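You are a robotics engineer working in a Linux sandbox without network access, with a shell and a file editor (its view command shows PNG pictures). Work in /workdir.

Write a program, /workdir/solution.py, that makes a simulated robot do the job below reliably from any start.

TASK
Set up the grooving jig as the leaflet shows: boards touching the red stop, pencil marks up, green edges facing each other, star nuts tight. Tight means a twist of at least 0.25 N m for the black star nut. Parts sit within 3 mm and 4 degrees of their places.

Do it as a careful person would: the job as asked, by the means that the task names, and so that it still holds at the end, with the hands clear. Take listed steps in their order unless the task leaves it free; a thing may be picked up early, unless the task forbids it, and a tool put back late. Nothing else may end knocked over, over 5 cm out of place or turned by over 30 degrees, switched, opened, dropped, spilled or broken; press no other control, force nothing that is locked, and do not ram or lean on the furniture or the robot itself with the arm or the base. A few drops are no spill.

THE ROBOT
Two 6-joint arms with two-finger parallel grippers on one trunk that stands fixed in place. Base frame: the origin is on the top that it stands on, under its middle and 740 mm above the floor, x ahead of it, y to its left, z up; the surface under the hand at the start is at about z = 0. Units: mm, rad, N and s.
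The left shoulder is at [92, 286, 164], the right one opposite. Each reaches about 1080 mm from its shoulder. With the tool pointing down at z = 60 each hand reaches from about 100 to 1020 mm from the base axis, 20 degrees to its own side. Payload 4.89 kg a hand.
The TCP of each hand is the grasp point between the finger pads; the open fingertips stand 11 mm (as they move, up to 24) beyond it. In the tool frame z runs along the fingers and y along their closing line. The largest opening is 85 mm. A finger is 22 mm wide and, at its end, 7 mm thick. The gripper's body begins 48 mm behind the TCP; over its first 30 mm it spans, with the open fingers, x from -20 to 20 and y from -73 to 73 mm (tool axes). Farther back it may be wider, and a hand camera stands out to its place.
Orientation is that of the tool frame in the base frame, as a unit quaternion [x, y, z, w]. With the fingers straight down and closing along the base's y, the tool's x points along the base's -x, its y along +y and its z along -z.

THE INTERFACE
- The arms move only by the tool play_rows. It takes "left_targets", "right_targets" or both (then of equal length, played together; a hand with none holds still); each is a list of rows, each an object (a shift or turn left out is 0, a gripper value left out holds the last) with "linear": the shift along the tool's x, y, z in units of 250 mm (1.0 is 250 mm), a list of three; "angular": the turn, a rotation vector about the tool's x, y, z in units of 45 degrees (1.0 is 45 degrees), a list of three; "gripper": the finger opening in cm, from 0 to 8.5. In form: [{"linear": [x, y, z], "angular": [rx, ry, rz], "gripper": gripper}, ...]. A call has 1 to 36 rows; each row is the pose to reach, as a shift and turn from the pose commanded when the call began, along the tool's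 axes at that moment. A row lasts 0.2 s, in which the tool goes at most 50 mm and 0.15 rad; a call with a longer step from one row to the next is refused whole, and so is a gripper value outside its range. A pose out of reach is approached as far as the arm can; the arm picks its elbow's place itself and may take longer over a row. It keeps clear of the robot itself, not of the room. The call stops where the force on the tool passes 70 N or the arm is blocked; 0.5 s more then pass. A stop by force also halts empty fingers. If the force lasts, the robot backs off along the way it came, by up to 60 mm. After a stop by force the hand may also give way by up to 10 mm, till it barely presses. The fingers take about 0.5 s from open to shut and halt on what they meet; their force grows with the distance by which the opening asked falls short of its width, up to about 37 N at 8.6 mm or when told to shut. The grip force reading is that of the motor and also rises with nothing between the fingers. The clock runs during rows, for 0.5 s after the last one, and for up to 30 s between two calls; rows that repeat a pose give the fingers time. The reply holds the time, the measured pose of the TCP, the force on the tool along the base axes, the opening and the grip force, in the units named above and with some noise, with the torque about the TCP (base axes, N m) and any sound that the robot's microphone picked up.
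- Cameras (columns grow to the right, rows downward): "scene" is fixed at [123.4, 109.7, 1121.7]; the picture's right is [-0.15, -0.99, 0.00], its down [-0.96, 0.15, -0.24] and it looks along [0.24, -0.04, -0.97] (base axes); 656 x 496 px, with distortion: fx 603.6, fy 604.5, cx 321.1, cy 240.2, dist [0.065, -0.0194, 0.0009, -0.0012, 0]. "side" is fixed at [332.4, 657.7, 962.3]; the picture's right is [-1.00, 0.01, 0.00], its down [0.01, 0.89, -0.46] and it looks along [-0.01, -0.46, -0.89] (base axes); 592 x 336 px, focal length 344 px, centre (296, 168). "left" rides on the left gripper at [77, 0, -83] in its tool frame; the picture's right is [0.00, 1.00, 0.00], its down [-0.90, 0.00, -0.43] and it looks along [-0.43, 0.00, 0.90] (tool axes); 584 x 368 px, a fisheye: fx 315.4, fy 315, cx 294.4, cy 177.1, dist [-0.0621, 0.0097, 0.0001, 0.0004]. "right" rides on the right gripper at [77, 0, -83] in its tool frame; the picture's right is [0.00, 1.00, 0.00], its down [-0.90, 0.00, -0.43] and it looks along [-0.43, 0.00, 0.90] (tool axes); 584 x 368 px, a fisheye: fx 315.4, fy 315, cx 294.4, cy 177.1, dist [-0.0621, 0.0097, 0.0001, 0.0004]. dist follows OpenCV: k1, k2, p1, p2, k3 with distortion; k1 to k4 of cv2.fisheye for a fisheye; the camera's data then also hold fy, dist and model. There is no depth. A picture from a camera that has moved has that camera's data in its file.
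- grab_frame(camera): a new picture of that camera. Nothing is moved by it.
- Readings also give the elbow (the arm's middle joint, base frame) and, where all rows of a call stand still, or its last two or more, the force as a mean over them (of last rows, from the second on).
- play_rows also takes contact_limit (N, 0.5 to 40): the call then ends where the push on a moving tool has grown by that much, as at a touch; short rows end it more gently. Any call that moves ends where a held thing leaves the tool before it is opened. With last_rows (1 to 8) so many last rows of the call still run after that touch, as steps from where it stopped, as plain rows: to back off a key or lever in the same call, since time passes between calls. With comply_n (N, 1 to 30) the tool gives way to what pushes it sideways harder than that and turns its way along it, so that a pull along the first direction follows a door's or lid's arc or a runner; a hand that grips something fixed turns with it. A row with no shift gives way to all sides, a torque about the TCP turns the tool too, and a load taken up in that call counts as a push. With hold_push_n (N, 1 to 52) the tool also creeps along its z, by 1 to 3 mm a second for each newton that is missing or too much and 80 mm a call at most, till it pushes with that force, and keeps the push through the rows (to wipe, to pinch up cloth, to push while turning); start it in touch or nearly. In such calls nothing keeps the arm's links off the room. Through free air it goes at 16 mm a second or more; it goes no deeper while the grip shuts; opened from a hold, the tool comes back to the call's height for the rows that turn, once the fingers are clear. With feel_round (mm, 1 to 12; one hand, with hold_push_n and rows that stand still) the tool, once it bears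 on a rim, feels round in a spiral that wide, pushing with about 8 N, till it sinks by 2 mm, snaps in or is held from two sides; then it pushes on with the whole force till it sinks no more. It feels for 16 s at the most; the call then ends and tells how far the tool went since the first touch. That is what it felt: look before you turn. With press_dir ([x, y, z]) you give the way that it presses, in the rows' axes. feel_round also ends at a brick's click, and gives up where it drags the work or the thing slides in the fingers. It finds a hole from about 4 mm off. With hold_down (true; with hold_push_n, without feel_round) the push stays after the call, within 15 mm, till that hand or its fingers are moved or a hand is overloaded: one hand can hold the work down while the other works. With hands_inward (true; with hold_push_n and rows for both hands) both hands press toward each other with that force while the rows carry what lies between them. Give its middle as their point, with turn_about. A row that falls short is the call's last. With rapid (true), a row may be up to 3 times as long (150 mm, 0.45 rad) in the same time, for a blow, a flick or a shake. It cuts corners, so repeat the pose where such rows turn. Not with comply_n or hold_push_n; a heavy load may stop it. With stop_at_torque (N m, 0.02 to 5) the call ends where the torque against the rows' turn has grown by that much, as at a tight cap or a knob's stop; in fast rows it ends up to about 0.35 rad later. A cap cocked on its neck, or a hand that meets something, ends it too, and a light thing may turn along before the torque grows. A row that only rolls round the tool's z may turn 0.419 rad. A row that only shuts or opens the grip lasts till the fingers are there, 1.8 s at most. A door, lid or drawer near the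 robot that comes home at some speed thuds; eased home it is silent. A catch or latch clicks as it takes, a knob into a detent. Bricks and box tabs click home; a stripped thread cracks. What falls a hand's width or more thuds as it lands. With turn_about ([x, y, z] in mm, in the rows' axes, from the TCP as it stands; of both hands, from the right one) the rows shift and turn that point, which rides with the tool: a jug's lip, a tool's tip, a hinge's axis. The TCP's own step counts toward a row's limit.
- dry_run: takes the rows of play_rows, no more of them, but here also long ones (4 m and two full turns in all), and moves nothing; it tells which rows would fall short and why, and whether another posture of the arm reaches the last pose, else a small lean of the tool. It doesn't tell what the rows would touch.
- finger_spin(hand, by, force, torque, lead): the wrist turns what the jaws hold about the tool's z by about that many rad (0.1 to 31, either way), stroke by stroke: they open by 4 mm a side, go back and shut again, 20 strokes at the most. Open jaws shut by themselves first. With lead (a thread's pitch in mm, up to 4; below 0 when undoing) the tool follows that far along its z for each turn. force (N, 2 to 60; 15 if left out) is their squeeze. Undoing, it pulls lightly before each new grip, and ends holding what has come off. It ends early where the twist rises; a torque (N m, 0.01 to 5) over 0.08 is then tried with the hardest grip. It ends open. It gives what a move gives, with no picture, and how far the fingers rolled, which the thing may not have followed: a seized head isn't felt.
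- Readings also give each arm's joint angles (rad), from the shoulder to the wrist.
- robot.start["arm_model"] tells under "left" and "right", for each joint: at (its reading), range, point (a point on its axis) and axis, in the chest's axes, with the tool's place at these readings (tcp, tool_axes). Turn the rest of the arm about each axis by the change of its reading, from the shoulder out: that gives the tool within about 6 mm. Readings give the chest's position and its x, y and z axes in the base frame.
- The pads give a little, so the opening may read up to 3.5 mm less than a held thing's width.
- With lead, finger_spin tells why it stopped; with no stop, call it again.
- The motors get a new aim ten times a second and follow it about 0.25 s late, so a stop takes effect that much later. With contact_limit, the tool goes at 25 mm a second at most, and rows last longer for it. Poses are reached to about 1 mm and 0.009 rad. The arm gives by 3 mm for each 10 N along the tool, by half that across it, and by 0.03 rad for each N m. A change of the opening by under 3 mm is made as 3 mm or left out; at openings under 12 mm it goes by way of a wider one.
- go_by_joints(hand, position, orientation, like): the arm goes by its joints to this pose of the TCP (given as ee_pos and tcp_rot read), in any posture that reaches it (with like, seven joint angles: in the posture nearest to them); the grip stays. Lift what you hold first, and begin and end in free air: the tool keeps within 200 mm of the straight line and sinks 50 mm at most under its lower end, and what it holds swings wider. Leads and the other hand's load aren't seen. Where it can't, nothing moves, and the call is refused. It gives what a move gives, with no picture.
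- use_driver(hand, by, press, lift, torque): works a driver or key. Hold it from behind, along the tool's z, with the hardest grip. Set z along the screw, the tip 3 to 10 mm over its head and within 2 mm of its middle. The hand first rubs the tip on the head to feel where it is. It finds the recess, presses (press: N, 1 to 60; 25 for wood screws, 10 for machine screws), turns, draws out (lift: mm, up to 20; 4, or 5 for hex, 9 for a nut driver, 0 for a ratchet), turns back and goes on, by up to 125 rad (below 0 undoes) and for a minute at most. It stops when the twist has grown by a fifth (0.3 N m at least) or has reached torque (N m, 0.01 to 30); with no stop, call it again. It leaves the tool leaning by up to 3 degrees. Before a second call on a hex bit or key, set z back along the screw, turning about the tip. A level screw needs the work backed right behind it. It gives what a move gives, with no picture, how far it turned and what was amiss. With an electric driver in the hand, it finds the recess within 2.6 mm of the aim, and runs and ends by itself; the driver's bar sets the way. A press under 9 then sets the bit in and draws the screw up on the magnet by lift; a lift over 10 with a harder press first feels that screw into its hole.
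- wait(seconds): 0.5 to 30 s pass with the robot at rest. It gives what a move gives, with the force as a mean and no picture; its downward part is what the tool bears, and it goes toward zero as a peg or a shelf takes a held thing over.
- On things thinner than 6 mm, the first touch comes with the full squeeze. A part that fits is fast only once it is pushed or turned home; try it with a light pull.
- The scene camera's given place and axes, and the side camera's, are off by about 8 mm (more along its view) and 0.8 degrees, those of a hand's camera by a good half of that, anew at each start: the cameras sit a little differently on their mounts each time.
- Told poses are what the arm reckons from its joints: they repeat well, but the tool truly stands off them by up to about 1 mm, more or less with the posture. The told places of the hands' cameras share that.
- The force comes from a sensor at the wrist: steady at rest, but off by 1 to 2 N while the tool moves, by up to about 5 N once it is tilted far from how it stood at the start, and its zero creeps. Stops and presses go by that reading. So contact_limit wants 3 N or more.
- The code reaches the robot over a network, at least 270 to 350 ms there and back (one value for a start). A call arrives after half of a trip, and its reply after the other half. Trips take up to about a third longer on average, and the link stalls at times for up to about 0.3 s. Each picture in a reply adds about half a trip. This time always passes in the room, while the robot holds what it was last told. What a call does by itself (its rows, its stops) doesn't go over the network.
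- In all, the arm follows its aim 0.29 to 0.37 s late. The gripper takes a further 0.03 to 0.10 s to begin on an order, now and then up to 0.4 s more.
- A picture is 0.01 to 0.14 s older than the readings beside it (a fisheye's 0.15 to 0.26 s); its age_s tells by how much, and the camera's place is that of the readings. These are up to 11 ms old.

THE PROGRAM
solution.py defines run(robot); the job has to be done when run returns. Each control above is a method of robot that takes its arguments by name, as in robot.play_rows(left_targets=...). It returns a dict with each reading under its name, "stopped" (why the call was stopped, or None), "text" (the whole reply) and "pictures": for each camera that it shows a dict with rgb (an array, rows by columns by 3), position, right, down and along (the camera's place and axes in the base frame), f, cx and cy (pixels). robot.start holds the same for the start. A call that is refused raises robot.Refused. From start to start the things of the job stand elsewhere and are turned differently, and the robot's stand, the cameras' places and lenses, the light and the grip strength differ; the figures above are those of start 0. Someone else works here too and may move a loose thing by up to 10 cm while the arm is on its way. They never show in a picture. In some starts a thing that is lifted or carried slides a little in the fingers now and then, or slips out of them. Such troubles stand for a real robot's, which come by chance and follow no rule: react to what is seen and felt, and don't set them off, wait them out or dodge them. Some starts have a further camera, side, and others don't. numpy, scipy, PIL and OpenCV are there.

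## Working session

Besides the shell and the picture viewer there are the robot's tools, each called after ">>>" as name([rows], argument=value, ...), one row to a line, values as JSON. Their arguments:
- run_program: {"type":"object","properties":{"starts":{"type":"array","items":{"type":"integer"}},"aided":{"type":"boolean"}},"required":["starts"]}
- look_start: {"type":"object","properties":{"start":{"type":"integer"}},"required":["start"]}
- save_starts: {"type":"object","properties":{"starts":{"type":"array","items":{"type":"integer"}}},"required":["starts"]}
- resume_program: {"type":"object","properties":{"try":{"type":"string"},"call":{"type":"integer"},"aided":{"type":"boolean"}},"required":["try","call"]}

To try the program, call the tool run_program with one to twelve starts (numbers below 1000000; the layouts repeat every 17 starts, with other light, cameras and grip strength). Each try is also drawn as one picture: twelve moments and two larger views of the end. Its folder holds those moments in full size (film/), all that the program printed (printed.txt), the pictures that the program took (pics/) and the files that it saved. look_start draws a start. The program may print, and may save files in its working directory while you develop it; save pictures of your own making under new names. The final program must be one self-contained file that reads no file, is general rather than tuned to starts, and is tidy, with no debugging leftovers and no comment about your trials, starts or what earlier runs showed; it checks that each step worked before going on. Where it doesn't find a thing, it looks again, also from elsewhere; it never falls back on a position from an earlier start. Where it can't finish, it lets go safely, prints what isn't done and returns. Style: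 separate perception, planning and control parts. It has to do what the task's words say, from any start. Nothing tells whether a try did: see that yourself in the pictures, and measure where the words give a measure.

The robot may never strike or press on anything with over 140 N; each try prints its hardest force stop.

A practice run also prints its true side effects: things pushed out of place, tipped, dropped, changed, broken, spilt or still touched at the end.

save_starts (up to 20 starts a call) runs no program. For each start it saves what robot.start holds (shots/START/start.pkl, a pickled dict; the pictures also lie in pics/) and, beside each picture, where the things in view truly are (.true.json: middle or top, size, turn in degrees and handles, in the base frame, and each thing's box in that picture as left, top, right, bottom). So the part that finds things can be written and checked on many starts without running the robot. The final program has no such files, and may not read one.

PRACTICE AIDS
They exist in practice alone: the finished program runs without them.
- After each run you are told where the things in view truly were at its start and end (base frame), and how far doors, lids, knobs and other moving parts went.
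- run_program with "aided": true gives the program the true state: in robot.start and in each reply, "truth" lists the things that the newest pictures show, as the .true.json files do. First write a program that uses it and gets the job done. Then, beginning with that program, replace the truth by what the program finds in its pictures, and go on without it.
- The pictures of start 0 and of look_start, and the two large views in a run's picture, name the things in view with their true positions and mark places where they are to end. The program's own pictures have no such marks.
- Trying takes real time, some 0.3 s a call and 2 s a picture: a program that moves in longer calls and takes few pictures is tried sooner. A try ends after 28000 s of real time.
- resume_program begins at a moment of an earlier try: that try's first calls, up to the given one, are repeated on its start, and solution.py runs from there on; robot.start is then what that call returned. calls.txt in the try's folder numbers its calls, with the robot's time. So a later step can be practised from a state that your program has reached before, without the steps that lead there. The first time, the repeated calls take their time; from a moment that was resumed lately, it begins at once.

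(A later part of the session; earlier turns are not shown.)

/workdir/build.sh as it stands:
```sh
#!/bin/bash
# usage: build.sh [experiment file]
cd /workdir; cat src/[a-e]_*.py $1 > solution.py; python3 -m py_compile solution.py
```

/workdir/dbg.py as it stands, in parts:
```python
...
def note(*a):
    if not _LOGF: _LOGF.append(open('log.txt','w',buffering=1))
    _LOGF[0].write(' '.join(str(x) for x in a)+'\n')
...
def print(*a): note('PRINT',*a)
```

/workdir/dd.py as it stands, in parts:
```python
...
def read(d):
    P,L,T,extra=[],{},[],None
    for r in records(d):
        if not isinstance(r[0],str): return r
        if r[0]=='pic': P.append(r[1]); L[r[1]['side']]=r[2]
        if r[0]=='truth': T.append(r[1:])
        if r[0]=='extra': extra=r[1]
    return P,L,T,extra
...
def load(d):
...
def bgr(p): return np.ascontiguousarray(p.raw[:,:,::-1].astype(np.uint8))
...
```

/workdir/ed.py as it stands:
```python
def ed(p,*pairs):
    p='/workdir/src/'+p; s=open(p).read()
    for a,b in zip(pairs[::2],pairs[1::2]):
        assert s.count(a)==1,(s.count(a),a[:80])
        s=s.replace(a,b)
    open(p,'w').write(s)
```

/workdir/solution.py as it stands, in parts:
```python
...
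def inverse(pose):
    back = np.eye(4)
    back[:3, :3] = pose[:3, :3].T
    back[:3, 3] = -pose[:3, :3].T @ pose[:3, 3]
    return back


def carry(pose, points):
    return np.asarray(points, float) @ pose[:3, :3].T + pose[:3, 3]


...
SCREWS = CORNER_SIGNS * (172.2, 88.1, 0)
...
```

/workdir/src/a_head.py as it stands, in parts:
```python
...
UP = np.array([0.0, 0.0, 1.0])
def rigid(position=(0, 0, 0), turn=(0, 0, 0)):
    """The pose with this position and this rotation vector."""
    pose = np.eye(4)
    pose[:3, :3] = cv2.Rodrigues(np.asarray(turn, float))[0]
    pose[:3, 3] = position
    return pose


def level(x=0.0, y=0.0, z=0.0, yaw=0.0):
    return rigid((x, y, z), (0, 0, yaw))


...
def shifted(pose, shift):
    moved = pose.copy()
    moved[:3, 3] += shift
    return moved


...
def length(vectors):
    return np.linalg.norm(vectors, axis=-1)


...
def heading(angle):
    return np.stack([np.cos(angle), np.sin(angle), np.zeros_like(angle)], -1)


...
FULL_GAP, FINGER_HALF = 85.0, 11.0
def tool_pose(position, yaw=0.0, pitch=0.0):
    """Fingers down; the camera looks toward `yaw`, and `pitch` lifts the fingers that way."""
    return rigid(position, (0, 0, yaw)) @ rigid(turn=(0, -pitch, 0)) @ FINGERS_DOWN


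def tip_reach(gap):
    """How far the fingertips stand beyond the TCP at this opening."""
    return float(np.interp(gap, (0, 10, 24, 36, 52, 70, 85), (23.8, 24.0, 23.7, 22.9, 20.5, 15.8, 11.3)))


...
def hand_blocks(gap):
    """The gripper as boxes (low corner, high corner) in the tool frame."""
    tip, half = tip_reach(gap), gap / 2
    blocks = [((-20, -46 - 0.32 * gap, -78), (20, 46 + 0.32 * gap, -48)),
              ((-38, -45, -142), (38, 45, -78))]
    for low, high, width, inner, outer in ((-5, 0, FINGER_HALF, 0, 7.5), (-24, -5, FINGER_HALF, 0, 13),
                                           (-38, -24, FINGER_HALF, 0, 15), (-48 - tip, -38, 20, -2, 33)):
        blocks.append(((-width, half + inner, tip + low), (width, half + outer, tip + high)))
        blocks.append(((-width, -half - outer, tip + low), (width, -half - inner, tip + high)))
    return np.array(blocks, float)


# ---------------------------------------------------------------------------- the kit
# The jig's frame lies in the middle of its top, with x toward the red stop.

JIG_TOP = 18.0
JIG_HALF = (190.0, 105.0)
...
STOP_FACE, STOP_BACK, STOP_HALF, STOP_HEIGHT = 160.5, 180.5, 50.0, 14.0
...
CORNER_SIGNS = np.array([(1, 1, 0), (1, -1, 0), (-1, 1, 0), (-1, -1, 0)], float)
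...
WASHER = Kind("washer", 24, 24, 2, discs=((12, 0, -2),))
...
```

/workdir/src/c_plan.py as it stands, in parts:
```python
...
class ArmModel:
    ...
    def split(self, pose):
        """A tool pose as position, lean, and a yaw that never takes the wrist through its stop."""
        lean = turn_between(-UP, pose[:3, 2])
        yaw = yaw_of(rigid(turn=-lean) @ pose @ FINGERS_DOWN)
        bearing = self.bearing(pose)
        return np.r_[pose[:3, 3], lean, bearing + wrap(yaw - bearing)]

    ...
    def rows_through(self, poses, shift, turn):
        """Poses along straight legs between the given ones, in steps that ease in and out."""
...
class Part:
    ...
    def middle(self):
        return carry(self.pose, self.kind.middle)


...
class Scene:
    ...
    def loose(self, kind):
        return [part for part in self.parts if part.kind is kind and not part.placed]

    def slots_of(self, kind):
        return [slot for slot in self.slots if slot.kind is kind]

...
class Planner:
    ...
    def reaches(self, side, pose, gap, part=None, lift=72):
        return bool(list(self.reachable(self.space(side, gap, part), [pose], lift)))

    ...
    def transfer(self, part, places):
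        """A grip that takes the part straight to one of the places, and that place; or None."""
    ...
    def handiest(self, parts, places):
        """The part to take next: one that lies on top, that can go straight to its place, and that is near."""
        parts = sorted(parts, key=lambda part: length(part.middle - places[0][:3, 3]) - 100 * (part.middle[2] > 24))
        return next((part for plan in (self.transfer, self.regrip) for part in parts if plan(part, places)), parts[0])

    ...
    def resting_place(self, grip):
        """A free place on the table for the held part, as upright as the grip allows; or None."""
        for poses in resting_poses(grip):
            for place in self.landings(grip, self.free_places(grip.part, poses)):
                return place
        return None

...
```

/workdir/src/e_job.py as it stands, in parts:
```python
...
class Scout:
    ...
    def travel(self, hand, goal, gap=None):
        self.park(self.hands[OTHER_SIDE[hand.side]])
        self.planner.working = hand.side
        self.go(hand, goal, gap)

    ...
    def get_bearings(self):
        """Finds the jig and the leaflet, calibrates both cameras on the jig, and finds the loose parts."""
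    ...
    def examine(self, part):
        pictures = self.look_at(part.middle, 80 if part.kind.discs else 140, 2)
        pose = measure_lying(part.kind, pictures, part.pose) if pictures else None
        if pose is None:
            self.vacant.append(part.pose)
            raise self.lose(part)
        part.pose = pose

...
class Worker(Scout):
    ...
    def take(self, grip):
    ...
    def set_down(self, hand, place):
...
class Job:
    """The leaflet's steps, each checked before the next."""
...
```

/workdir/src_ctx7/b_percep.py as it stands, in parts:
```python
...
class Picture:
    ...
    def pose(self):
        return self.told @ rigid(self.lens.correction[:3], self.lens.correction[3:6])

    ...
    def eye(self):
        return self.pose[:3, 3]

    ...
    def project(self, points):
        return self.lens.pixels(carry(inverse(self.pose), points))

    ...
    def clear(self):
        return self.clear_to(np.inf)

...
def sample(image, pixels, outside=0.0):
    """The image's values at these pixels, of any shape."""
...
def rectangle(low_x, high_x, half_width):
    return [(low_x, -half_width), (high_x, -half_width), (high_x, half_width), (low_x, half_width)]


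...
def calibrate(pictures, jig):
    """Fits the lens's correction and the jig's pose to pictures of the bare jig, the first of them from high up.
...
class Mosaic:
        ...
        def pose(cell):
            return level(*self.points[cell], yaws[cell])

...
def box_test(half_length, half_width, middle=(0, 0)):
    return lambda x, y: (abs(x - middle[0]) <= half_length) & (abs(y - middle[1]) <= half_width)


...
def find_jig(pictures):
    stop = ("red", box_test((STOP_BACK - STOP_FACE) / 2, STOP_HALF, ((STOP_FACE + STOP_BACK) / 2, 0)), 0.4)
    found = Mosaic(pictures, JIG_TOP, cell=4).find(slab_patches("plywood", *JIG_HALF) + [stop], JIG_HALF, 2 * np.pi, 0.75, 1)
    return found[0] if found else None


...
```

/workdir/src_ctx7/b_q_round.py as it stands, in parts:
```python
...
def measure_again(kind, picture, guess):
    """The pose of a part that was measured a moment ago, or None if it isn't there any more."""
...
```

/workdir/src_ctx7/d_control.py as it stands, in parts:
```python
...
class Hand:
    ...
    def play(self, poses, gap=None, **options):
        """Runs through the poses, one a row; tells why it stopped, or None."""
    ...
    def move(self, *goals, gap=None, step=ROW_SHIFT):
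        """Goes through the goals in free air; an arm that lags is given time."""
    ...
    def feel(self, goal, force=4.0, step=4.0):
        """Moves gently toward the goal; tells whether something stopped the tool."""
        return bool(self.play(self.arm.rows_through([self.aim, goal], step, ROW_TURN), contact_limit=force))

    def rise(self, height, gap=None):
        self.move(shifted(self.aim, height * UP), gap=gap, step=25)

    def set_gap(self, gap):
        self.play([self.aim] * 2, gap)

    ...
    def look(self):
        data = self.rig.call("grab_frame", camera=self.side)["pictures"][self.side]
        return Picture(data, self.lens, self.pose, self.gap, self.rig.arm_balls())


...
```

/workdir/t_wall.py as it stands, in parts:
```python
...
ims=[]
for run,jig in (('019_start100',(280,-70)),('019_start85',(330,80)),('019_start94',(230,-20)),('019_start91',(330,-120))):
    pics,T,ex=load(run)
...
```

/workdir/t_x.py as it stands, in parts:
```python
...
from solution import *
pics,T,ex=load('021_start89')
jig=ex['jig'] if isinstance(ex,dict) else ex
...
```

View /workdir/v/a.png

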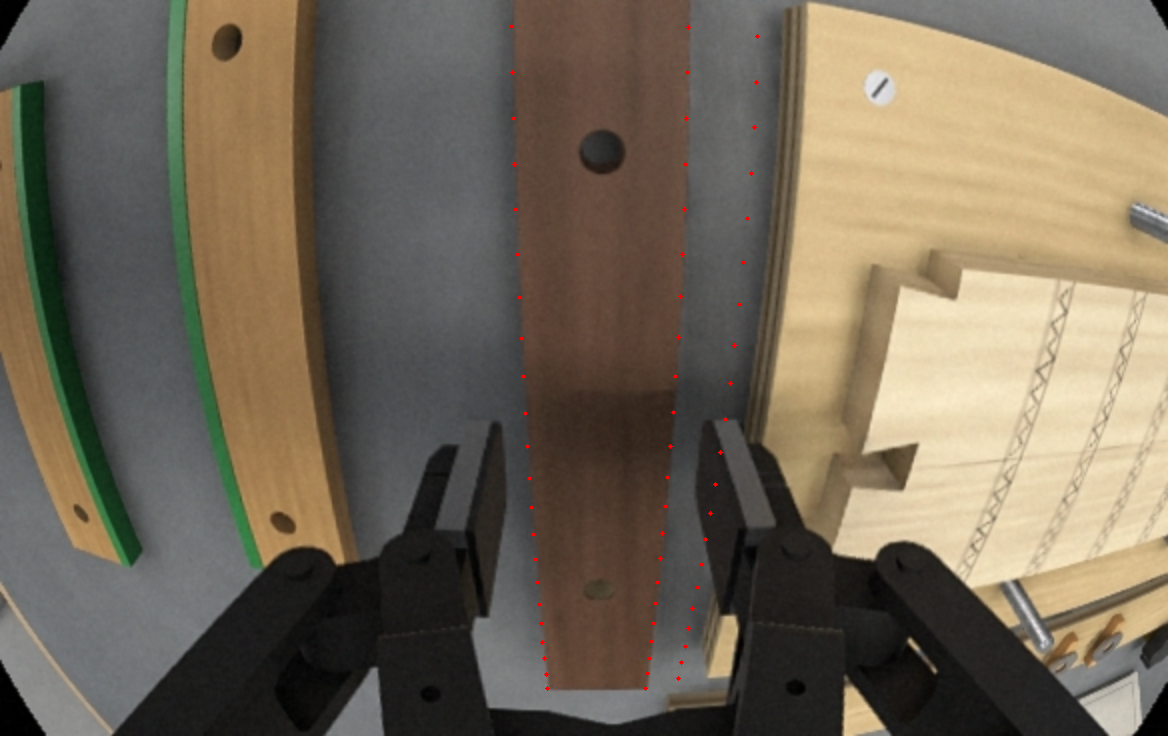

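```bash
cd /workdir && grep -n "JIG_EDGES" -B1 -A6 src/b_percep.py | head -50; python3 - <<'E'
from dd import *
from solution import *
ims=[]
for r in ['020_start97','021_start89','020_start88','019_start85','020_start98','019_start92']:
  try:
    pics,T,ex=load(r); jig=ex['jig']
    p=pics[4]
    g=np.mgrid[-120:121:0.5,-205:206:0.5].transpose(1,2,0); P=carry(jig,np.stack([g[...,1],g[...,0],0*g[...,0]],-1))
    u=p.project(P).astype(np.float32); im=cv2.remap(bgr(p),u[...,0],u[...,1],1)
    f=lambda x,y:(int(2*(x+205)),int(2*(y+120)))
    cv2.rectangle(im,f(-190,-105),f(190,105),(0,0,255),1)
    for s in SCREWS: cv2.circle(im,f(*s[:2]),9,(0,0,255),1)
    cv2.putText(im,r,(300,30),0,1,(0,255,255),2); ims.append(cv2.resize(im,None,fx=.7,fy=.7,interpolation=cv2.INTER_AREA))
  except Exception as e: print(r,e)
while len(ims)%2: ims.append(ims[0]*0)
cv2.imwrite('v/a.png',np.vstack([np.hstack(ims[k:k+2]) for k in range(0,len(ims),2)]))
E
```

```text
281-
282:JIG_EDGES = [outline_edges(rectangle(-JIG_HALF[0], *JIG_HALF), 0, "plywood"),
283-             outline_edges(rectangle(STOP_FACE, STOP_BACK, STOP_HALF - 0.2), STOP_HEIGHT, "red"),
284-             circle_edges(SCREWS, 3.6, "grey")]
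285-
286-
287-def calibrate(pictures, jig):
288-    """Fits the lens's correction and the jig's pose to pictures of the bare jig, the first of them from high up.
--
303-        for picture in pictures[:used]:
304:            model = JIG_EDGES + [stud_edges(carry(inverse(jig), picture.eye), 0)] if reach <= 8 else JIG_EDGES[:2]
305-            sightings += [seek_edges(picture, jig, edges, reach) for edges in model]
306-        values, misses = solve_robustly(sightings, place, (values, centre), spreads, max(reach / 4, 0.5))
307-    return place(values), (abs(misses) < 1).sum() / max(sum(sighting.sought for sighting in sightings), 1)
308-
309-
310-# ---------------------------------------------------------------------------- searching the table
--
550-    for reach in (5, 2.5, 2.5):
551:        sightings = [seek_edges(picture, pose, edges, reach, hidden) for edges in JIG_EDGES]
552-        sightings.append(seek_edges(picture, pose, stud_edges(carry(inverse(pose), picture.eye), foot), reach, over_studs))
553-        values, _ = solve_robustly(sightings, lambda v: guess @ rigid(v[:3], v[3:]), (values, np.zeros(6)),
554-                                   np.array((1, 1, 0.5, 0.001, 0.001, 0.004)), max(reach / 4, 0.5))
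555-        pose = guess @ rigid(values[:3], values[3:])
556-    return pose
019_start92 list index out of range
```

View /workdir/v/a.png

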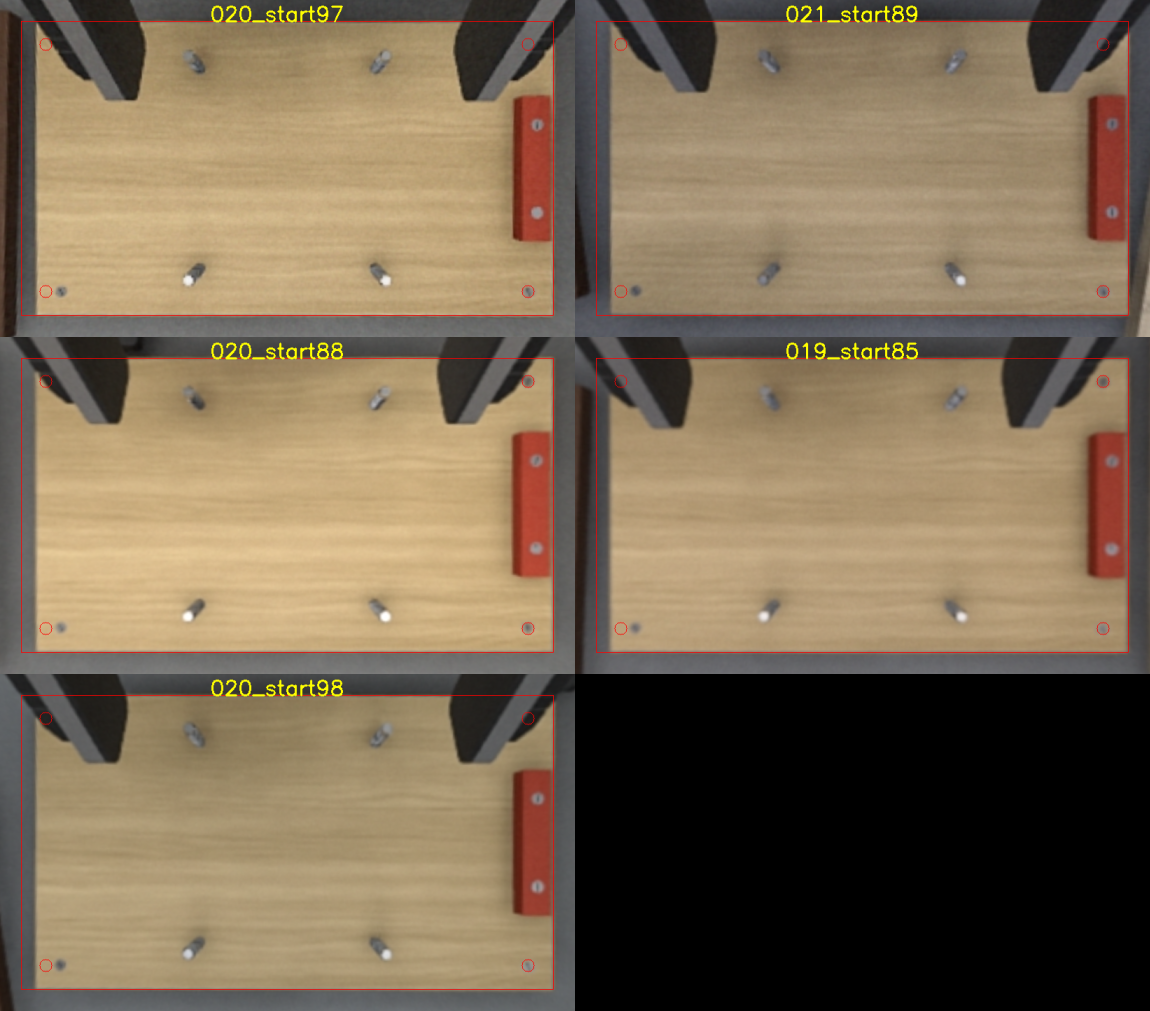

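```bash
cd /workdir && python3 - <<'E'
from dd import *
from solution import *
res=[]
for r in ['020_start97','021_start89','020_start88','019_start85','020_start98','021_start110','021_start111','021_start96']:
    pics,T,ex=load(r); jig=ex['jig']; E={}
    for n in range(4,16):
        p=pics[n]
        def prof(pts): 
            u=p.project(carry(jig,pts)); return sample(p.rgb,u),sample(p.clear,u)
        for name,c,ax in (('far',-179,0),('stop',190,0),('left',105,1),('right',-105,1)):
            s=np.arange(-5,5.01,.1); o=np.r_[np.arange(60,80,2),-np.arange(60,80,2)] if ax==0 else np.arange(-140,141,8)
            g=np.stack(np.meshgrid(c+s,o,[0]),-1)[:,:,0]
            if ax: g=g[...,[1,0,2]]
            if (carry(inverse(jig),p.eye)[ax]-c)*np.sign(c)>-10: continue
            col,ok=prof(g); ok=ok.min(1)>.9
            if ok.sum()<5: continue
            v=(col[ok][...,0]).mean(0); v=(v-v[:15].mean())/(v[-15:].mean()-v[:15].mean())
            E.setdefault(name,[]).append(c+s[np.argmax(v>.5)])
        for sx in (-161,172.2):
          for sy in (-88.1,88.1):
            g=np.stack(np.meshgrid(np.arange(-7,7.01,.25)+sx,np.arange(-7,7.01,.25)+sy,[0]),-1)[:,:,0]
            col,ok=prof(g)
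            if ok.min()<.9: continue
            w=np.log(col[...,2]+1)-np.log(col[...,0]+1); w=np.clip(w-np.median(w),0,None); w=w>.5*np.percentile(w,95)
            E.setdefault('s%d'%sx,[]).append(abs(g[w].mean(0)[:2]))
    print(r,{k:np.median(v,0).round(2).tolist() for k,v in E.items()})
E
grep -n "JIG_HALF\|SCREWS" src/*.py | cut -c1-190; grep -n "def rectangle" -A3 src/b_percep.py; grep -n "def box_test" -A3 src/b_percep.py
```

```text
020_start97 {'far': -179.45, 'stop': 190.25, 'left': 105.05, 'right': -104.95, 's-161': [161.71, 87.89], 's172': [172.55, 88.18]}
021_start89 {'far': -180.1, 'stop': 189.9, 'left': 105.0, 'right': -104.95, 's-161': [162.32, 88.15], 's172': [172.31, 88.16]}
020_start88 {'far': -179.5, 'stop': 190.2, 'left': 105.0, 'right': -105.0, 's-161': [161.91, 88.19], 's172': [172.44, 88.39]}
019_start85 {'far': -180.0, 'stop': 189.9, 'left': 105.1, 'right': -105.0, 's-161': [162.32, 88.06], 's172': [172.09, 88.04]}
020_start98 {'far': -179.45, 'stop': 190.35, 'left': 105.0, 'right': -104.9, 's-161': [162.16, 88.0], 's172': [172.69, 88.15]}
021_start110 {'far': -179.95, 'stop': 190.2, 'left': 105.15, 'right': -105.0, 's-161': [162.02, 88.22], 's172': [172.44, 88.59]}
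021_start111 {'far': -179.7, 'stop': 190.2, 'left': 105.05, 'right': -104.95, 's-161': [162.0, 88.04], 's172': [172.59, 88.11]}
021_start96 {'far': -180.1, 'stop': 189.9, 'left': 105.15, 'right': -104.85, 's-161': [162.48, 88.18], 's172': [172.37, 88.24]}
src/a_head.py:134:JIG_HALF = (190.0, 105.0)
src/a_head.py:140:SCREWS = CORNER_SIGNS * (172.2, 88.1, 0)
src/b_percep.py:282:JIG_EDGES = [outline_edges(rectangle(-JIG_HALF[0], *JIG_HALF), 0, "plywood"),
src/b_percep.py:284:             circle_edges(SCREWS, 3.6, "grey")]
src/b_percep.py:402:    found = Mosaic(pictures, JIG_TOP, cell=4).find(slab_patches("plywood", *JIG_HALF) + [stop], JIG_HALF, 2 * np.pi, 0.75, 1)
src/c_plan.py:169:    JIG_BLOCKS = [((-JIG_HALF[0], -JIG_HALF[1], -JIG_TOP), (*JIG_HALF, 0)),
181:def rectangle(low_x, high_x, half_width):
182-    return [(low_x, -half_width), (high_x, -half_width), (high_x, half_width), (low_x, half_width)]
183-
184-
376:def box_test(half_length, half_width, middle=(0, 0)):
377-    return lambda x, y: (abs(x - middle[0]) <= half_length) & (abs(y - middle[1]) <= half_width)
378-
379-
```

```bash
cd /workdir && python3 - <<'E'
from ed import ed
ed('a_head.py',"# The jig's frame lies in the middle of its top, with x toward the red stop.","# The jig's frame lies on its top, midway between the studs, with x toward the red stop.",
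"JIG_HALF = (190.0, 105.0)\n","JIG_HALF, JIG_ENDS = (185.0, 105.0), (-179.9, 190.1)\n",
"SCREWS = CORNER_SIGNS * (172.2, 88.1, 0)","SCREWS = [(x, y, 0) for x in (-162.1, 172.3) for y in (-88.1, 88.1)]",
"((-5, 0, FINGER_HALF, 0, 7.5), (-24, -5, FINGER_HALF, 0, 13),","((-5.5, 0, FINGER_HALF, 0, 7), (-24, -5.5, FINGER_HALF, 0, 13),")
ed('b_percep.py',"rectangle(-JIG_HALF[0], *JIG_HALF)","rectangle(*JIG_ENDS, JIG_HALF[1])",
'''    stop = ("red", box_test((STOP_BACK - STOP_FACE) / 2, STOP_HALF, ((STOP_FACE + STOP_BACK) / 2, 0)), 0.4)
''','''    middle = np.mean(JIG_ENDS)
    stop = ("red", box_test((STOP_BACK - STOP_FACE) / 2, STOP_HALF, ((STOP_FACE + STOP_BACK) / 2 - middle, 0)), 0.4)
''','''2 * np.pi, 0.75, 1)
    return found[0] if found else None''','''2 * np.pi, 0.75, 1)
    return found[0] @ level(x=-middle) if found else None''')
ed('c_plan.py',"[((-JIG_HALF[0], -JIG_HALF[1], -JIG_TOP), (*JIG_HALF, 0)),","[((JIG_ENDS[0], -JIG_HALF[1], -JIG_TOP), (JIG_ENDS[1], JIG_HALF[1], 0)),")
E
./build.sh; cat > t_recal.py <<'E'
from dd import *
from solution import *
import sys
for r in sys.argv[1:]:
    pics,T,ex=load(r); jig=ex['jig']
    L=open('runs/%s/log.txt'%r).read().split('\n')
    ov=[pics[k] for k in range(4)]; old={p.side:p.lens.correction.copy() for p in ov}
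    for p in ov: p.lens.correction=p.lens.correction*0 if p.lens.correction.ndim==1 else np.eye(4); p.lens.calibrated=False
    pics.c.clear(); ov=[pics[k] for k in range(4)]
    g=find_jig(ov); print(r,'found',(inverse(jig)@g)[:3,3],end=' ')
    for side in ('left','right'):
        close=[pics[k] for k in range(4,16) if pics[k].side==side]
        fit,share=calibrate(close,g); print(side,(inverse(jig)@fit)[:3,3],'%.2f'%share,end=' ')
    print()
E
python3 t_recal.py 020_start97 021_start89 020_start88 019_start85 021_start96 021_start110; sed -n 287,308p src/b_percep.py; timeout 300 python3 t_plan2.py "[12,1]"
```

```text
020_start97 found [ 3.15  2.56 -0.14] left [-0.22  0.23  0.01] 0.90 right [ 0.23 -0.2   0.03] 0.91 
021_start89 found [ 3.14 -2.25  0.08] left [ 0.21 -0.14  0.04] 0.89 right [-0.35  0.16  0.09] 0.90 
020_start88 found [-1.41 -2.1  -0.15] left [-0.11 -0.44 -0.08] 0.88 right [0.15 0.47 0.16] 0.89 
019_start85 found [-8.11  2.12 -0.  ] left [0.11 0.02 0.03] 0.87 right [-0.23  0.02  0.13] 0.93 
021_start96 found [-4.95 -1.94 -0.16] left [0.14 0.21 0.16] 0.91 right [-0.22 -0.18 -0.05] 0.89 
021_start110 found [-6.99 -0.27 -0.18] left [-0.1  -0.1  -0.08] 0.87 right [0.07 0.1  0.09] 0.87 
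def calibrate(pictures, jig):
    """Fits the lens's correction and the jig's pose to pictures of the bare jig, the first of them from high up.

    Returns the jig's pose and the share of its edges that lie where they then should."""
    lens = pictures[0].lens

    def place(values):
        lens.correction = values[4:]
        return level(*values[:4])

    centre = np.r_[jig[:2, 3], JIG_TOP, yaw_of(jig), np.zeros(7)]
    spreads = np.array([15, 15, 0.15, 0.05, 5, 5, 9, 0.008, 0.008, 0.008, 0.003])
    values, count = centre, len(pictures)
    for used, reach in ((1, 25), (1, 10), (2, 25), (count, 16), (count, 8), (count, 4), (count, 2.5), (count, 2.5)):
        jig, lens.calibrated = place(values), reach < 5
        sightings = []
        for picture in pictures[:used]:
            model = JIG_EDGES + [stud_edges(carry(inverse(jig), picture.eye), 0)] if reach <= 8 else JIG_EDGES[:2]
            sightings += [seek_edges(picture, jig, edges, reach) for edges in model]
        values, misses = solve_robustly(sightings, place, (values, centre), spreads, max(reach / 4, 0.5))
    return place(values), (abs(misses) < 1).sum() / max(sum(sighting.sought for sighting in sightings), 1)

12 3s l l l.12 [l(211,526 y-8 t0) s29>(284,608 y0 t0) s29]l r r l l l l l/4 l r l
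1 11s l l r.12 [l(269,339 y-3 t0) s14>(316,288 y-90 t0) s14]l r [r(186,-538 y-169 t0) s30>(284,-608 y180 t0) s29]r{h89 c73 2 1s} r r r r r [r(462,-102 y-146 t48) s12>(412,160 y0 t0) s36]r [r(239,-408 y90 t0) s24>(348,-416 y-29 t0) s24]r [r(565,43 y-94 t88) s11>(476,160 y168 t49) s27]l/49
```

```bash
cd /workdir && cat > exp_w.py <<'E'
def run(robot):
    import builtins
    try:
        job=Job(robot); w=job.worker; sc=w.scene; pl=w.planner
        w.get_bearings()
        rng=np.random.default_rng(int(robot.start['pictures']['left']['rgb'].astype(int).sum()))
        def tru(near):
            ws=[t for t in w.rig.reply.get('truth',[]) if 'washer' in t['name']]
            ws=[t for t in ws if length(np.array(t['centre'][:2])-near[:2])<90]
            return min(ws,key=lambda t:length(np.array(t['centre'][:2])-near[:2]))['centre'] if ws else None
        for _ in range(4):
          if w.rig.reply['time_s']>1150: break
          slot=sc.slots_of(WASHER)[0]; places=[sc.jig@slot.pose@level(yaw=t) for t in slot.turns]
          part=pl.handiest(sc.loose(WASHER),places); w.examine(part)
          grip=pl.transfer(part,places)[0]; hand=w.take(grip)
          w.set_down(hand,pl.resting_place(grip)); part.pose[2,3]=2
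          w.examine(part); yaw0=None; bad=0
          while w.rig.reply['time_s']<1250 and bad<6:
           try:
            pitch=rng.choice([-30,-40,-40,-50]); off=rng.choice([-3,-1.2,-0.3]); ask=rng.choice([21,19.5,17.5,13]); dx=rng.choice([-2,0,2]); start=30
            pr=np.radians(pitch); corner=-np.sign(pitch)*11
            def G(yaw): return tool_pose(part.middle*(1,1,0)+dx*heading(yaw),yaw,pr)@rigid((corner,0,-tip_reach(24)))
            for yaw in ([] if yaw0 is None else [yaw0])+list(np.radians((0,45,-45,90,-90,135,-135,180))):
                if pl.reaches(hand.side,shifted(G(yaw),4*UP),start,part): break
            else: bad+=1; continue
            yaw0=yaw
            w.travel(hand,shifted(G(yaw),30*UP),start)
            p=measure_again(WASHER,hand.look(),part.pose)
            if p is None:
                t=tru(part.middle); bad+=1
                if t is None: note('PRINT lost'); break
                part.pose=level(t[0],t[1],2); continue
            bad=0; part.pose=level(*p[:2,3],2); goal=G(yaw)
            hand.move(shifted(goal,5*UP))
            hand.feel(shifted(goal,-4*UP),step=2)
            z0=hand.pose[2,3]
            hand.play([shifted(hand.aim,off*UP)]*2); f1=hand.read('force')[2]
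            hand.play([hand.aim]*2,ask); z1=hand.pose[2,3]; f2=hand.read('force')[2]; g1=hand.gap; gf=hand.read('grip_force')
            up=shifted(hand.aim,26*UP)
            hand.play(hand.arm.rows_through([hand.aim,up],25,0.1)); hand.look(); t1=tru(part.middle)
            held1=t1 is not None and t1[2]>12; held2=False
            if held1:
                a=shifted(up,35*UP+8*heading(yaw)); b=shifted(up,35*UP-8*heading(yaw))
                s=hand.play(([a,a,b,b,up,up]*6)[:36]) or hand.play([up]*15); hand.look(); t1=tru(part.middle)
                held2=t1 is not None and t1[2]>12
                if held2: hand.play(hand.arm.rows_through([hand.aim,shifted(goal,1.5*UP)],10,0.1)); hand.set_gap(30)
            if not held2 and t1 is not None and length(np.array(t1[:2])-part.middle[:2])>2: part.pose=level(t1[0],t1[1],2)
            note('RES',hand.side[0],pitch,off,ask,dx,'%.1f %.1f %.1f %.1f %.1f %.0f'%(z0-goal[2,3],f1,f2,z1-z0,g1,gf),int(held1),int(held2))
           except Setback as e: note('PRINT',e); hand.rise(30); bad+=1
          sc.parts.remove(part); hand.rise(80)
    except Exception: note(_tb.format_exc()); builtins.print(_tb.format_exc()[-500:])
E
./build.sh "dbg.py exp_w.py"
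```

```text
(no output)
```

>>> run_program(starts=[96,102,89,84,99], aided=true)

```text
start 96: the program ran to its end; ended at 132 s after 50 calls; force stops 0; side effects: none; picture: runs/024_start96/film.png
truly, at the start (base frame, mm): penciled maple board middle [406.0, 347.0, 8.0], turned 0.0 degrees; walnut fence strip middle [198.0, 596.0, 8.0], turned -4.0 degrees; green-edged guide rail middle [353.0, -226.0, 6.0], turned 84.0 degrees; penciled maple board middle [314.0, 433.0, 8.0], turned 6.0 degrees; walnut fence strip middle [296.0, -150.0, 8.0], turned 2.0 degrees; green-edged guide rail middle [313.0, -337.0, 6.0], turned -89.0 degrees; wide washer middle [508.0, 156.0, 18.0], turned -92.0 degrees; wide washer middle [507.0, 112.0, 18.0], turned -92.0 degrees; wide washer middle [505.0, 68.0, 18.0], turned -92.0 degrees; wide washer middle [503.0, 24.0, 18.0], turned -92.0 degrees; black star nut middle [513.0, 268.0, 22.0], turned -92.0 degrees; black star nut middle [510.0, 204.0, 22.0], turned -92.0 degrees; black star nut middle [501.0, -24.0, 22.0], turned -92.0 degrees; black star nut middle [508.0, -167.0, 13.0], turned -10.0 degrees; hardware board middle [506.0, 90.0, 9.0], turned -92.0 degrees; grooving jig leaflet middle [663.0, -54.0, 133.0], turned -91.0 degrees
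truly, at the end (base frame, mm): penciled maple board middle [406.0, 347.0, 8.0], turned 0.0 degrees; walnut fence strip middle [198.0, 596.0, 8.0], turned -4.0 degrees; green-edged guide rail middle [353.0, -226.0, 6.0], turned 84.0 degrees; penciled maple board middle [314.0, 433.0, 8.0], turned 6.0 degrees; walnut fence strip middle [296.0, -150.0, 8.0], turned 2.0 degrees; green-edged guide rail middle [313.0, -337.0, 6.0], turned -89.0 degrees; wide washer middle [508.0, 156.0, 18.0], turned -92.0 degrees; wide washer middle [506.0, 113.0, 18.0], turned -92.0 degrees; wide washer middle [505.0, 68.0, 18.0], turned -92.0 degrees; wide washer middle [503.0, 24.0, 18.0], turned -92.0 degrees; black star nut middle [513.0, 268.0, 22.0], turned -92.0 degrees; black star nut middle [510.0, 204.0, 22.0], turned -92.0 degrees; black star nut middle [501.0, -24.0, 22.0], turned -92.0 degrees; black star nut middle [508.0, -167.0, 13.0], turned -10.0 degrees; hardware board middle [506.0, 90.0, 9.0], turned -92.0 degrees; grooving jig leaflet middle [663.0, -54.0, 133.0], turned -91.0 degrees
Traceback (most recent call last):
  File "solution.py", line 2450, in run
    grip=pl.transfer(part,places)[0]; hand=w.take(grip)
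                                           ~~~~~~^^^^^^
  File "solution.py", line 2403, in w
    try: r=f(*a,**k)
           ~^^^^^^^^
  File "solution.py", line 1953, in take
    raise Setback(f"the fingers did not get hold of the {kind.name}")
<run_path>.Setback: the fingers did not get hold of the washer

start 102: the program ran to its end; ended at 1258 s after 666 calls; force stops 0; side effects: groove washer2 is still touched; picture: runs/024_start102/film.png
truly, at the start (base frame, mm): penciled maple board middle [349.0, 324.0, 8.0], turned 0.0 degrees; walnut fence strip middle [348.0, 533.0, 8.0], turned -5.0 degrees; green-edged guide rail middle [292.0, -215.0, 6.0], turned 85.0 degrees; penciled maple board middle [363.0, 416.0, 8.0], turned -2.0 degrees; walnut fence strip middle [297.0, -145.0, 8.0], turned 2.0 degrees; green-edged guide rail middle [268.0, -301.0, 6.0], turned -84.0 degrees; wide washer middle [495.0, 146.0, 18.0], turned -90.0 degrees; wide washer middle [495.0, 102.0, 18.0], turned -90.0 degrees; wide washer middle [495.0, 58.0, 18.0], turned -90.0 degrees; wide washer middle [495.0, 14.0, 18.0], turned -90.0 degrees; black star nut middle [495.0, 258.0, 22.0], turned -90.0 degrees; black star nut middle [544.0, 157.0, 13.0], turned -175.0 degrees; black star nut middle [226.0, -359.0, 13.0], turned 172.0 degrees; black star nut middle [462.0, -241.0, 13.0], turned 145.0 degrees; grooving jig leaflet middle [679.0, 80.0, 133.0], turned -90.0 degrees; hardware board middle [495.0, 80.0, 9.0], turned -90.0 degrees
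truly, at the end (base frame, mm):

start 89: the program ran to its end; ended at 126 s after 43 calls; force stops 0; side effects: none; picture: runs/024_start89/film.png
truly, at the start (base frame, mm): penciled maple board middle [262.0, 113.0, 8.0], turned 9.0 degrees; walnut fence strip middle [379.0, 354.0, 8.0], turned 1.0 degrees; green-edged guide rail middle [309.0, -453.0, 6.0], turned -74.0 degrees; penciled maple board middle [329.0, 218.0, 8.0], turned -4.0 degrees; walnut fence strip middle [352.0, -359.0, 8.0], turned -8.0 degrees; green-edged guide rail middle [308.0, -576.0, 6.0], turned 109.0 degrees; wide washer middle [524.0, -84.0, 18.0], turned -90.0 degrees; wide washer middle [524.0, -128.0, 18.0], turned -90.0 degrees; wide washer middle [525.0, -172.0, 18.0], turned -90.0 degrees; wide washer middle [525.0, -216.0, 18.0], turned -90.0 degrees; black star nut middle [542.0, 90.0, 13.0], turned -6.0 degrees; black star nut middle [527.0, -276.0, 22.0], turned -8.0 degrees; black star nut middle [468.0, 95.0, 13.0], turned -108.0 degrees; black star nut middle [526.0, -411.0, 13.0], turned -15.0 degrees; grooving jig leaflet middle [681.0, -100.0, 133.0], turned -90.0 degrees; hardware board middle [525.0, -150.0, 9.0], turned -90.0 degrees
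truly, at the end (base frame, mm): penciled maple board middle [262.0, 113.0, 8.0], turned 9.0 degrees; walnut fence strip middle [379.0, 354.0, 8.0], turned 1.0 degrees; green-edged guide rail middle [309.0, -453.0, 6.0], turned -74.0 degrees; penciled maple board middle [329.0, 218.0, 8.0], turned -4.0 degrees; walnut fence strip middle [352.0, -359.0, 8.0], turned -8.0 degrees; green-edged guide rail middle [308.0, -576.0, 6.0], turned 109.0 degrees; wide washer middle [524.0, -84.0, 18.0], turned -90.0 degrees; wide washer middle [524.0, -128.0, 18.0], turned -90.0 degrees; wide washer middle [525.0, -172.0, 18.0], turned -90.0 degrees; wide washer middle [525.0, -216.0, 18.0], turned -90.0 degrees; black star nut middle [542.0, 90.0, 13.0], turned -6.0 degrees; black star nut middle [527.0, -276.0, 22.0], turned -8.0 degrees; black star nut middle [468.0, 95.0, 13.0], turned -108.0 degrees; black star nut middle [526.0, -411.0, 13.0], turned -15.0 degrees; grooving jig leaflet middle [681.0, -100.0, 133.0], turned -90.0 degrees; hardware board middle [525.0, -150.0, 9.0], turned -90.0 degrees
Traceback (most recent call last):
  File "solution.py", line 2449, in run
    part=pl.handiest(sc.loose(WASHER),places); w.examine(part)
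                                               ~~~~~~~~~^^^^^^
  File "solution.py", line 2403, in w
    try: r=f(*a,**k)
           ~^^^^^^^^
  File "solution.py", line 1899, in examine
    raise self.lose(part)
<run_path>.Setback: the washer is not where it was

start 84: the program ran to its end; ended at 1261 s after 577 calls; force stops 0; side effects: none; picture: runs/024_start84/film.png
truly, at the start (base frame, mm): penciled maple board middle [288.0, 234.0, 8.0], turned -4.0 degrees; walnut fence strip middle [327.0, 415.0, 8.0], turned -167.0 degrees; green-edged guide rail middle [262.0, -318.0, 6.0], turned 84.0 degrees; penciled maple board middle [394.0, 323.0, 8.0], turned -1.0 degrees; walnut fence strip middle [268.0, -244.0, 8.0], turned -2.0 degrees; green-edged guide rail middle [502.0, -486.0, 6.0], turned 30.0 degrees; wide washer middle [498.0, 36.0, 18.0], turned -91.0 degrees; wide washer middle [497.0, -8.0, 18.0], turned -91.0 degrees; wide washer middle [496.0, -52.0, 18.0], turned -91.0 degrees; wide washer middle [495.0, -96.0, 18.0], turned -91.0 degrees; black star nut middle [455.0, 123.0, 13.0], turned -60.0 degrees; black star nut middle [502.0, 226.0, 13.0], turned -137.0 degrees; black star nut middle [178.0, -352.0, 13.0], turned 32.0 degrees; black star nut middle [516.0, -205.0, 22.0], turned -66.0 degrees; grooving jig leaflet middle [665.0, -46.0, 133.0], turned -92.0 degrees; hardware board middle [496.0, -30.0, 9.0], turned -91.0 degrees
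truly, at the end (base frame, mm): penciled maple board middle [288.0, 234.0, 8.0], turned -4.0 degrees; walnut fence strip middle [327.0, 415.0, 8.0], turned -167.0 degrees; green-edged guide rail middle [262.0, -318.0, 6.0], turned 84.0 degrees; penciled maple board middle [394.0, 323.0, 8.0], turned -1.0 degrees; walnut fence strip middle [268.0, -244.0, 8.0], turned -2.0 degrees; green-edged guide rail middle [502.0, -486.0, 6.0], turned 30.0 degrees; wide washer middle [423.0, -335.0, 1.0], turned 64.0 degrees; wide washer middle [497.0, -8.0, 18.0], turned -91.0 degrees; wide washer middle [496.0, -52.0, 18.0], turned -91.0 degrees; wide washer middle [495.0, -96.0, 18.0], turned -91.0 degrees; black star nut middle [455.0, 123.0, 13.0], turned -60.0 degrees; black star nut middle [502.0, 226.0, 13.0], turned -137.0 degrees; black star nut middle [178.0, -352.0, 13.0], turned 32.0 degrees; black star nut middle [516.0, -205.0, 22.0], turned -66.0 degrees; hardware board middle [496.0, -30.0, 9.0], turned -91.0 degrees; grooving jig leaflet middle [665.0, -46.0, 133.0], turned -92.0 degrees

start 99: the program ran to its end; ended at 149 s after 53 calls; force stops 0; side effects: none; picture: runs/024_start99/film.png
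truly, at the start (base frame, mm): penciled maple board middle [299.0, 386.0, 8.0], turned -1.0 degrees; walnut fence strip middle [330.0, 602.0, 8.0], turned -41.0 degrees; green-edged guide rail middle [378.0, -199.0, 6.0], turned 94.0 degrees; penciled maple board middle [325.0, 469.0, 8.0], turned 0.0 degrees; walnut fence strip middle [280.0, -106.0, 8.0], turned 3.0 degrees; green-edged guide rail middle [99.0, -266.0, 6.0], turned 27.0 degrees; wide washer middle [444.0, 199.0, 18.0], turned -90.0 degrees; wide washer middle [444.0, 155.0, 18.0], turned -90.0 degrees; wide washer middle [444.0, 111.0, 18.0], turned -90.0 degrees; wide washer middle [444.0, 67.0, 18.0], turned -90.0 degrees; black star nut middle [499.0, 176.0, 13.0], turned 91.0 degrees; black star nut middle [444.0, 247.0, 22.0], turned -90.0 degrees; black star nut middle [519.0, -152.0, 13.0], turned 154.0 degrees; black star nut middle [362.0, -288.0, 13.0], turned 149.0 degrees; grooving jig leaflet middle [629.0, 130.0, 133.0], turned -90.0 degrees; hardware board middle [444.0, 133.0, 9.0], turned -90.0 degrees
truly, at the end (base frame, mm): penciled maple board middle [299.0, 386.0, 8.0], turned -1.0 degrees; walnut fence strip middle [330.0, 602.0, 8.0], turned -41.0 degrees; green-edged guide rail middle [378.0, -199.0, 6.0], turned 94.0 degrees; penciled maple board middle [325.0, 469.0, 8.0], turned 0.0 degrees; walnut fence strip middle [280.0, -106.0, 8.0], turned 3.0 degrees; green-edged guide rail middle [99.0, -266.0, 6.0], turned 27.0 degrees; wide washer middle [512.0, 385.0, 1.0], turned 176.0 degrees; wide washer middle [446.0, 155.0, 18.0], turned -90.0 degrees; wide washer middle [446.0, 111.0, 18.0], turned -90.0 degrees; wide washer middle [445.0, 67.0, 18.0], turned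 -90.0 degrees; black star nut middle [499.0, 176.0, 13.0], turned 91.0 degrees; black star nut middle [446.0, 247.0, 22.0], turned -90.0 degrees; black star nut middle [519.0, -152.0, 13.0], turned 154.0 degrees; black star nut middle [362.0, -288.0, 13.0], turned 149.0 degrees; grooving jig leaflet middle [629.0, 130.0, 133.0], turned -90.0 degrees; hardware board middle [445.0, 133.0, 9.0], turned -90.0 degrees
solution.py", line 1802, in travel
    self.go(hand, goal, gap)
    ~~~~~~~^^^^^^^^^^^^^^^^^
  File "solution.py", line 2430, in _g
    try: _go(self,hand,goal,gap)
         ~~~^^^^^^^^^^^^^^^^^^^^
  File "solution.py", line 1792, in go
    return hand.move(*way, gap=gap)
           ~~~~~~~~~^^^^^^^^^^^^^^^
  File "solution.py", line 1710, in move
    raise Setback(stopped)
<run_path>.Setback: stopped in row 1 (left hand): the held thing left the tool; the commanded pose is now the measured one
```

```bash
cd /workdir && for s in 96 89 99; do echo == $s; grep -A30 STOCK runs/024_start$s/log.txt | grep -v "look \|measure_again\|^  File\|^  *[~^a-z]" | sed -E 's/ T \[[^]]*\]//; s/STOCK.*board/STOCK/' | cut -c1-260 | head -26; done
```

```text
== 96
STOCK(313 433 16 y-174 t0) strip(296 -150 16 y2 t0) strip(197 595 16 y-3 t0)  rail(353 -227 12 y-6 t0)  rail(313 -337 12 y-179 t0) r nut(508 -169 22 y171 t4) r nut(512 205 31 y-32 t0) r nut(512 268 33 y-32 t1) r nut(501 -24 34 y-33 t0) asher(509 156 18 y-20 t1
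> examine washer<507.52 112.15 18.63 y-147.90 t1.32>
  #39 t109.6  r 28r  <301.00 -720.00 400.40 y134.31 t179.74> F [-0.4 -0.2  0.5] gap 85.2 0.0 
  #40 t114.5  l 18r  <509.00 112.20 97.00 y-179.77 t179.64> F [-0.1  0.3 -0.2] gap 85.2 0.1 
  #42 t118.7  l 14r  <507.90 113.20 97.10 y-90.08 t179.51> F [0.5 0.  0.1] gap 85.2 0.0 
  = measure_lying washer, (pic16, pic17), <507.52 112.15 18.63 y-147.90 t1.32> -> <506.60 112.26 19.51 y44.71 t0.00> 0.2s
> take Grip(left washer<506.60 112.26 19.51 y44.71 t0.00> hold<0.00 0.00 19.20 y180.00 t180.00> o42)
  #44 t122.1  l 8r  <506.60 111.70 112.90 y-135.33 t179.74> F [-0.1  0.3 -0.3] gap 42.0 0.0 
  = refit_round washer, (pic18), <506.60 112.26 19.51 y44.71 t0.00>, ndarray, (2, 2, 0.50, 0.01, 0.01, 0.01) -> (<506.53 112.42 19.47 y44.71 t0.13>, 1.20) 0.1s
  #46 t124.5  l 4r  <506.60 112.90 66.80 y-135.18 t179.74> F [0.3 0.  0.1] gap 42.0 0.1 
  = refit_round washer, (pic19), <506.53 112.42 19.47 y44.71 t0.13>, ndarray, (2, 2, 0.50, 0.01, 0.01, 0.01) -> (<506.70 112.41 19.39 y44.71 t0.07>, 1.16) 0.1s
  #48 t127.9  l 9r {'contact_limit': 4.0} <506.30 112.40 39.20 y-135.18 t179.74> F [-0.3  0.3  0.5] gap 42.0 0.1 
  #49 t130.1  l 2r  <507.70 111.60 43.00 y-135.33 t179.89> F [-1.3  0.1  9.7] gap 14.4 0.1 
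  #50 t132.0  l 2r  <507.70 111.60 43.10 y-135.33 t179.89> F [-0.3  0.2  0.1] gap 41.6 0.1 
! Setback in take the fingers did not get hold of the washer
Traceback (most recent call last):
<run_path>.Setback: the fingers did not get hold of the washer
== 89
STOCK(524 -148 9 y-89 t0) r nut(537 93 31 y111 t27) r nut(528 -411 21 y-77 t2) r nut(468 96 24 y-167 t1) r nut(526 -275 34 y-6 t1) asher(527 -215 18 y-121 t2) asher(526 -83 18 y61 t2) asher(523 -128 20 y141 t2) asher(525 99 50 y-134 t2)
> examine washer<525.01 99.18 49.88 y-134.34 t2.35>
  #39 t116.0  r 23r  <298.50 -719.80 400.50 y134.10 t179.64> F [0.1 0.4 0. ] gap 85.1 0.0 
  #40 t120.7  l 18r  <523.90 100.00 125.80 y179.89 t179.64> F [-0.1  0.2  0.7] gap 85.1 0.1 
  #42 t125.0  l 14r  <525.40 99.40 129.10 y-89.92 t179.89> F [ 0.1 -0.4 -0.1] gap 85.1 0.0 
  = measure_lying washer, (pic16, pic17), <525.01 99.18 49.88 y-134.34 t2.35> -> None 0.2s
! Setback in examine the washer is not where it was
Traceback (most recent call last):
<run_path>.Setback: the washer is not where it was

== 99
STOCK(443 132 9 y-90 t0) r nut(519 -152 21 y-147 t3) r nut(444 247 32 y30 t1) r nut(362 -288 23 y-92 t5) r nut(498 176 25 y-87 t1) asher(443 67 20 y23 t3) asher(443 111 20 y-127 t3) asher(444 155 19 y-80 t3) asher(444 199 18 y169 t2)
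> examine washer<444.39 198.95 18.42 y169.12 t1.86>
  #38 t109.9  r 33r  <304.40 -720.40 398.70 y134.20 t179.66> F [-0.7  0.   0.8] gap 85.1 0.0 
  #39 t114.1  l 16r  <442.50 198.10 97.40 y179.89 t179.64> F [-0.6  0.4 -0.6] gap 85.1 0.1 
  #41 t118.4  l 14r  <444.80 199.30 97.00 y-90.16 t179.66> F [-0.4 -0.2 -0.2] gap 85.1 0.2 
  = measure_lying washer, (pic16, pic17), <444.39 198.95 18.42 y169.12 t1.86> -> <443.69 198.58 20.47 y134.87 t0.00> 0.2s
> take Grip(left washer<443.69 198.58 20.47 y134.87 t0.00> hold<-3.40 5.90 26.73 y-60.00 t140.00> o30)
  #43 t126.6  l 32r  <442.60 192.30 121.60 y75.41 t139.89> F [-1.  -0.4  0.1] gap 29.9 0.1 
  = refit_round washer, (pic18), <443.69 198.58 20.47 y134.87 t0.00>, ndarray, (2, 2, 0.50, 0.01, 0.01, 0.01) -> (<443.63 198.58 20.51 y134.87 t0.08>, 1.11) 0.1s
  #45 t128.9  l 4r  <441.60 192.00 75.40 y74.67 t139.96> F [-1.  -0.3  0.6] gap 29.9 0.1 
  = refit_round washer, (pic19), <443.63 198.58 20.51 y134.87 t0.08>, ndarray, (2, 2, 0.50, 0.01, 0.01, 0.01) -> (<443.73 198.70 20.40 y134.87 t0.07>, 1.13) 0.1s
  #47 t134.4  l 19r {'contact_limit': 4.0} <441.80 192.00 42.20 y74.44 t140.05> F [-1.1 -0.1  1.6] gap 29.9 0.3 STOP stopped in row 19 (left hand): the force on the tool changed by as much as was asked; the commanded pose now lies on the row's line, as far alo
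  #48 t135.8  l 2r  <441.90 192.00 42.10 y74.52 t139.87> F [-1.3  0.2  3.4] gap 30.4 0.4 
  #49 t137.6  l 2r  <441.70 191.60 42.70 y74.48 t139.96> F [-2.9 -1.8  6.8] gap 22.3 17.9 
  #50 t139.6  l 5r  <441.80 192.10 114.80 y74.58 t140.19> F [-0.7 -0.7 -0.3] gap 22.3 18.4 
  = refit_round washer, (pic20), <443.62 199.16 92.47 y135.27 t0.48>, ndarray, (2.50, 0.40, 1.50, 0.15, 0.02, 0.15) -> (<443.73 199.36 92.39 y135.39 t5.66>, 0.92) 0.1s
< take left
> set_down left, <540.00 416.00 6.50 y60.33 t0.00>
  #52 t148.4  l 36r  <515.20 376.70 101.10 y-56.24 t140.21> F [ 0.7  1.6 -0.9] gap 14.5 0.1 
  #53 t149.2  l 9r  <515.00 377.90 101.00 y-55.24 t139.86> F [ 0.3  1.2 -0.5] gap 17.2 0.1 STOP stopped in row 1 (left hand): the held thing left the tool; the commanded pose is now the measured one
! Setback in set_down stopped in row 1 (left hand): the held thing left the tool; the commanded pose is now the measured one
Traceback (most recent call last):
```

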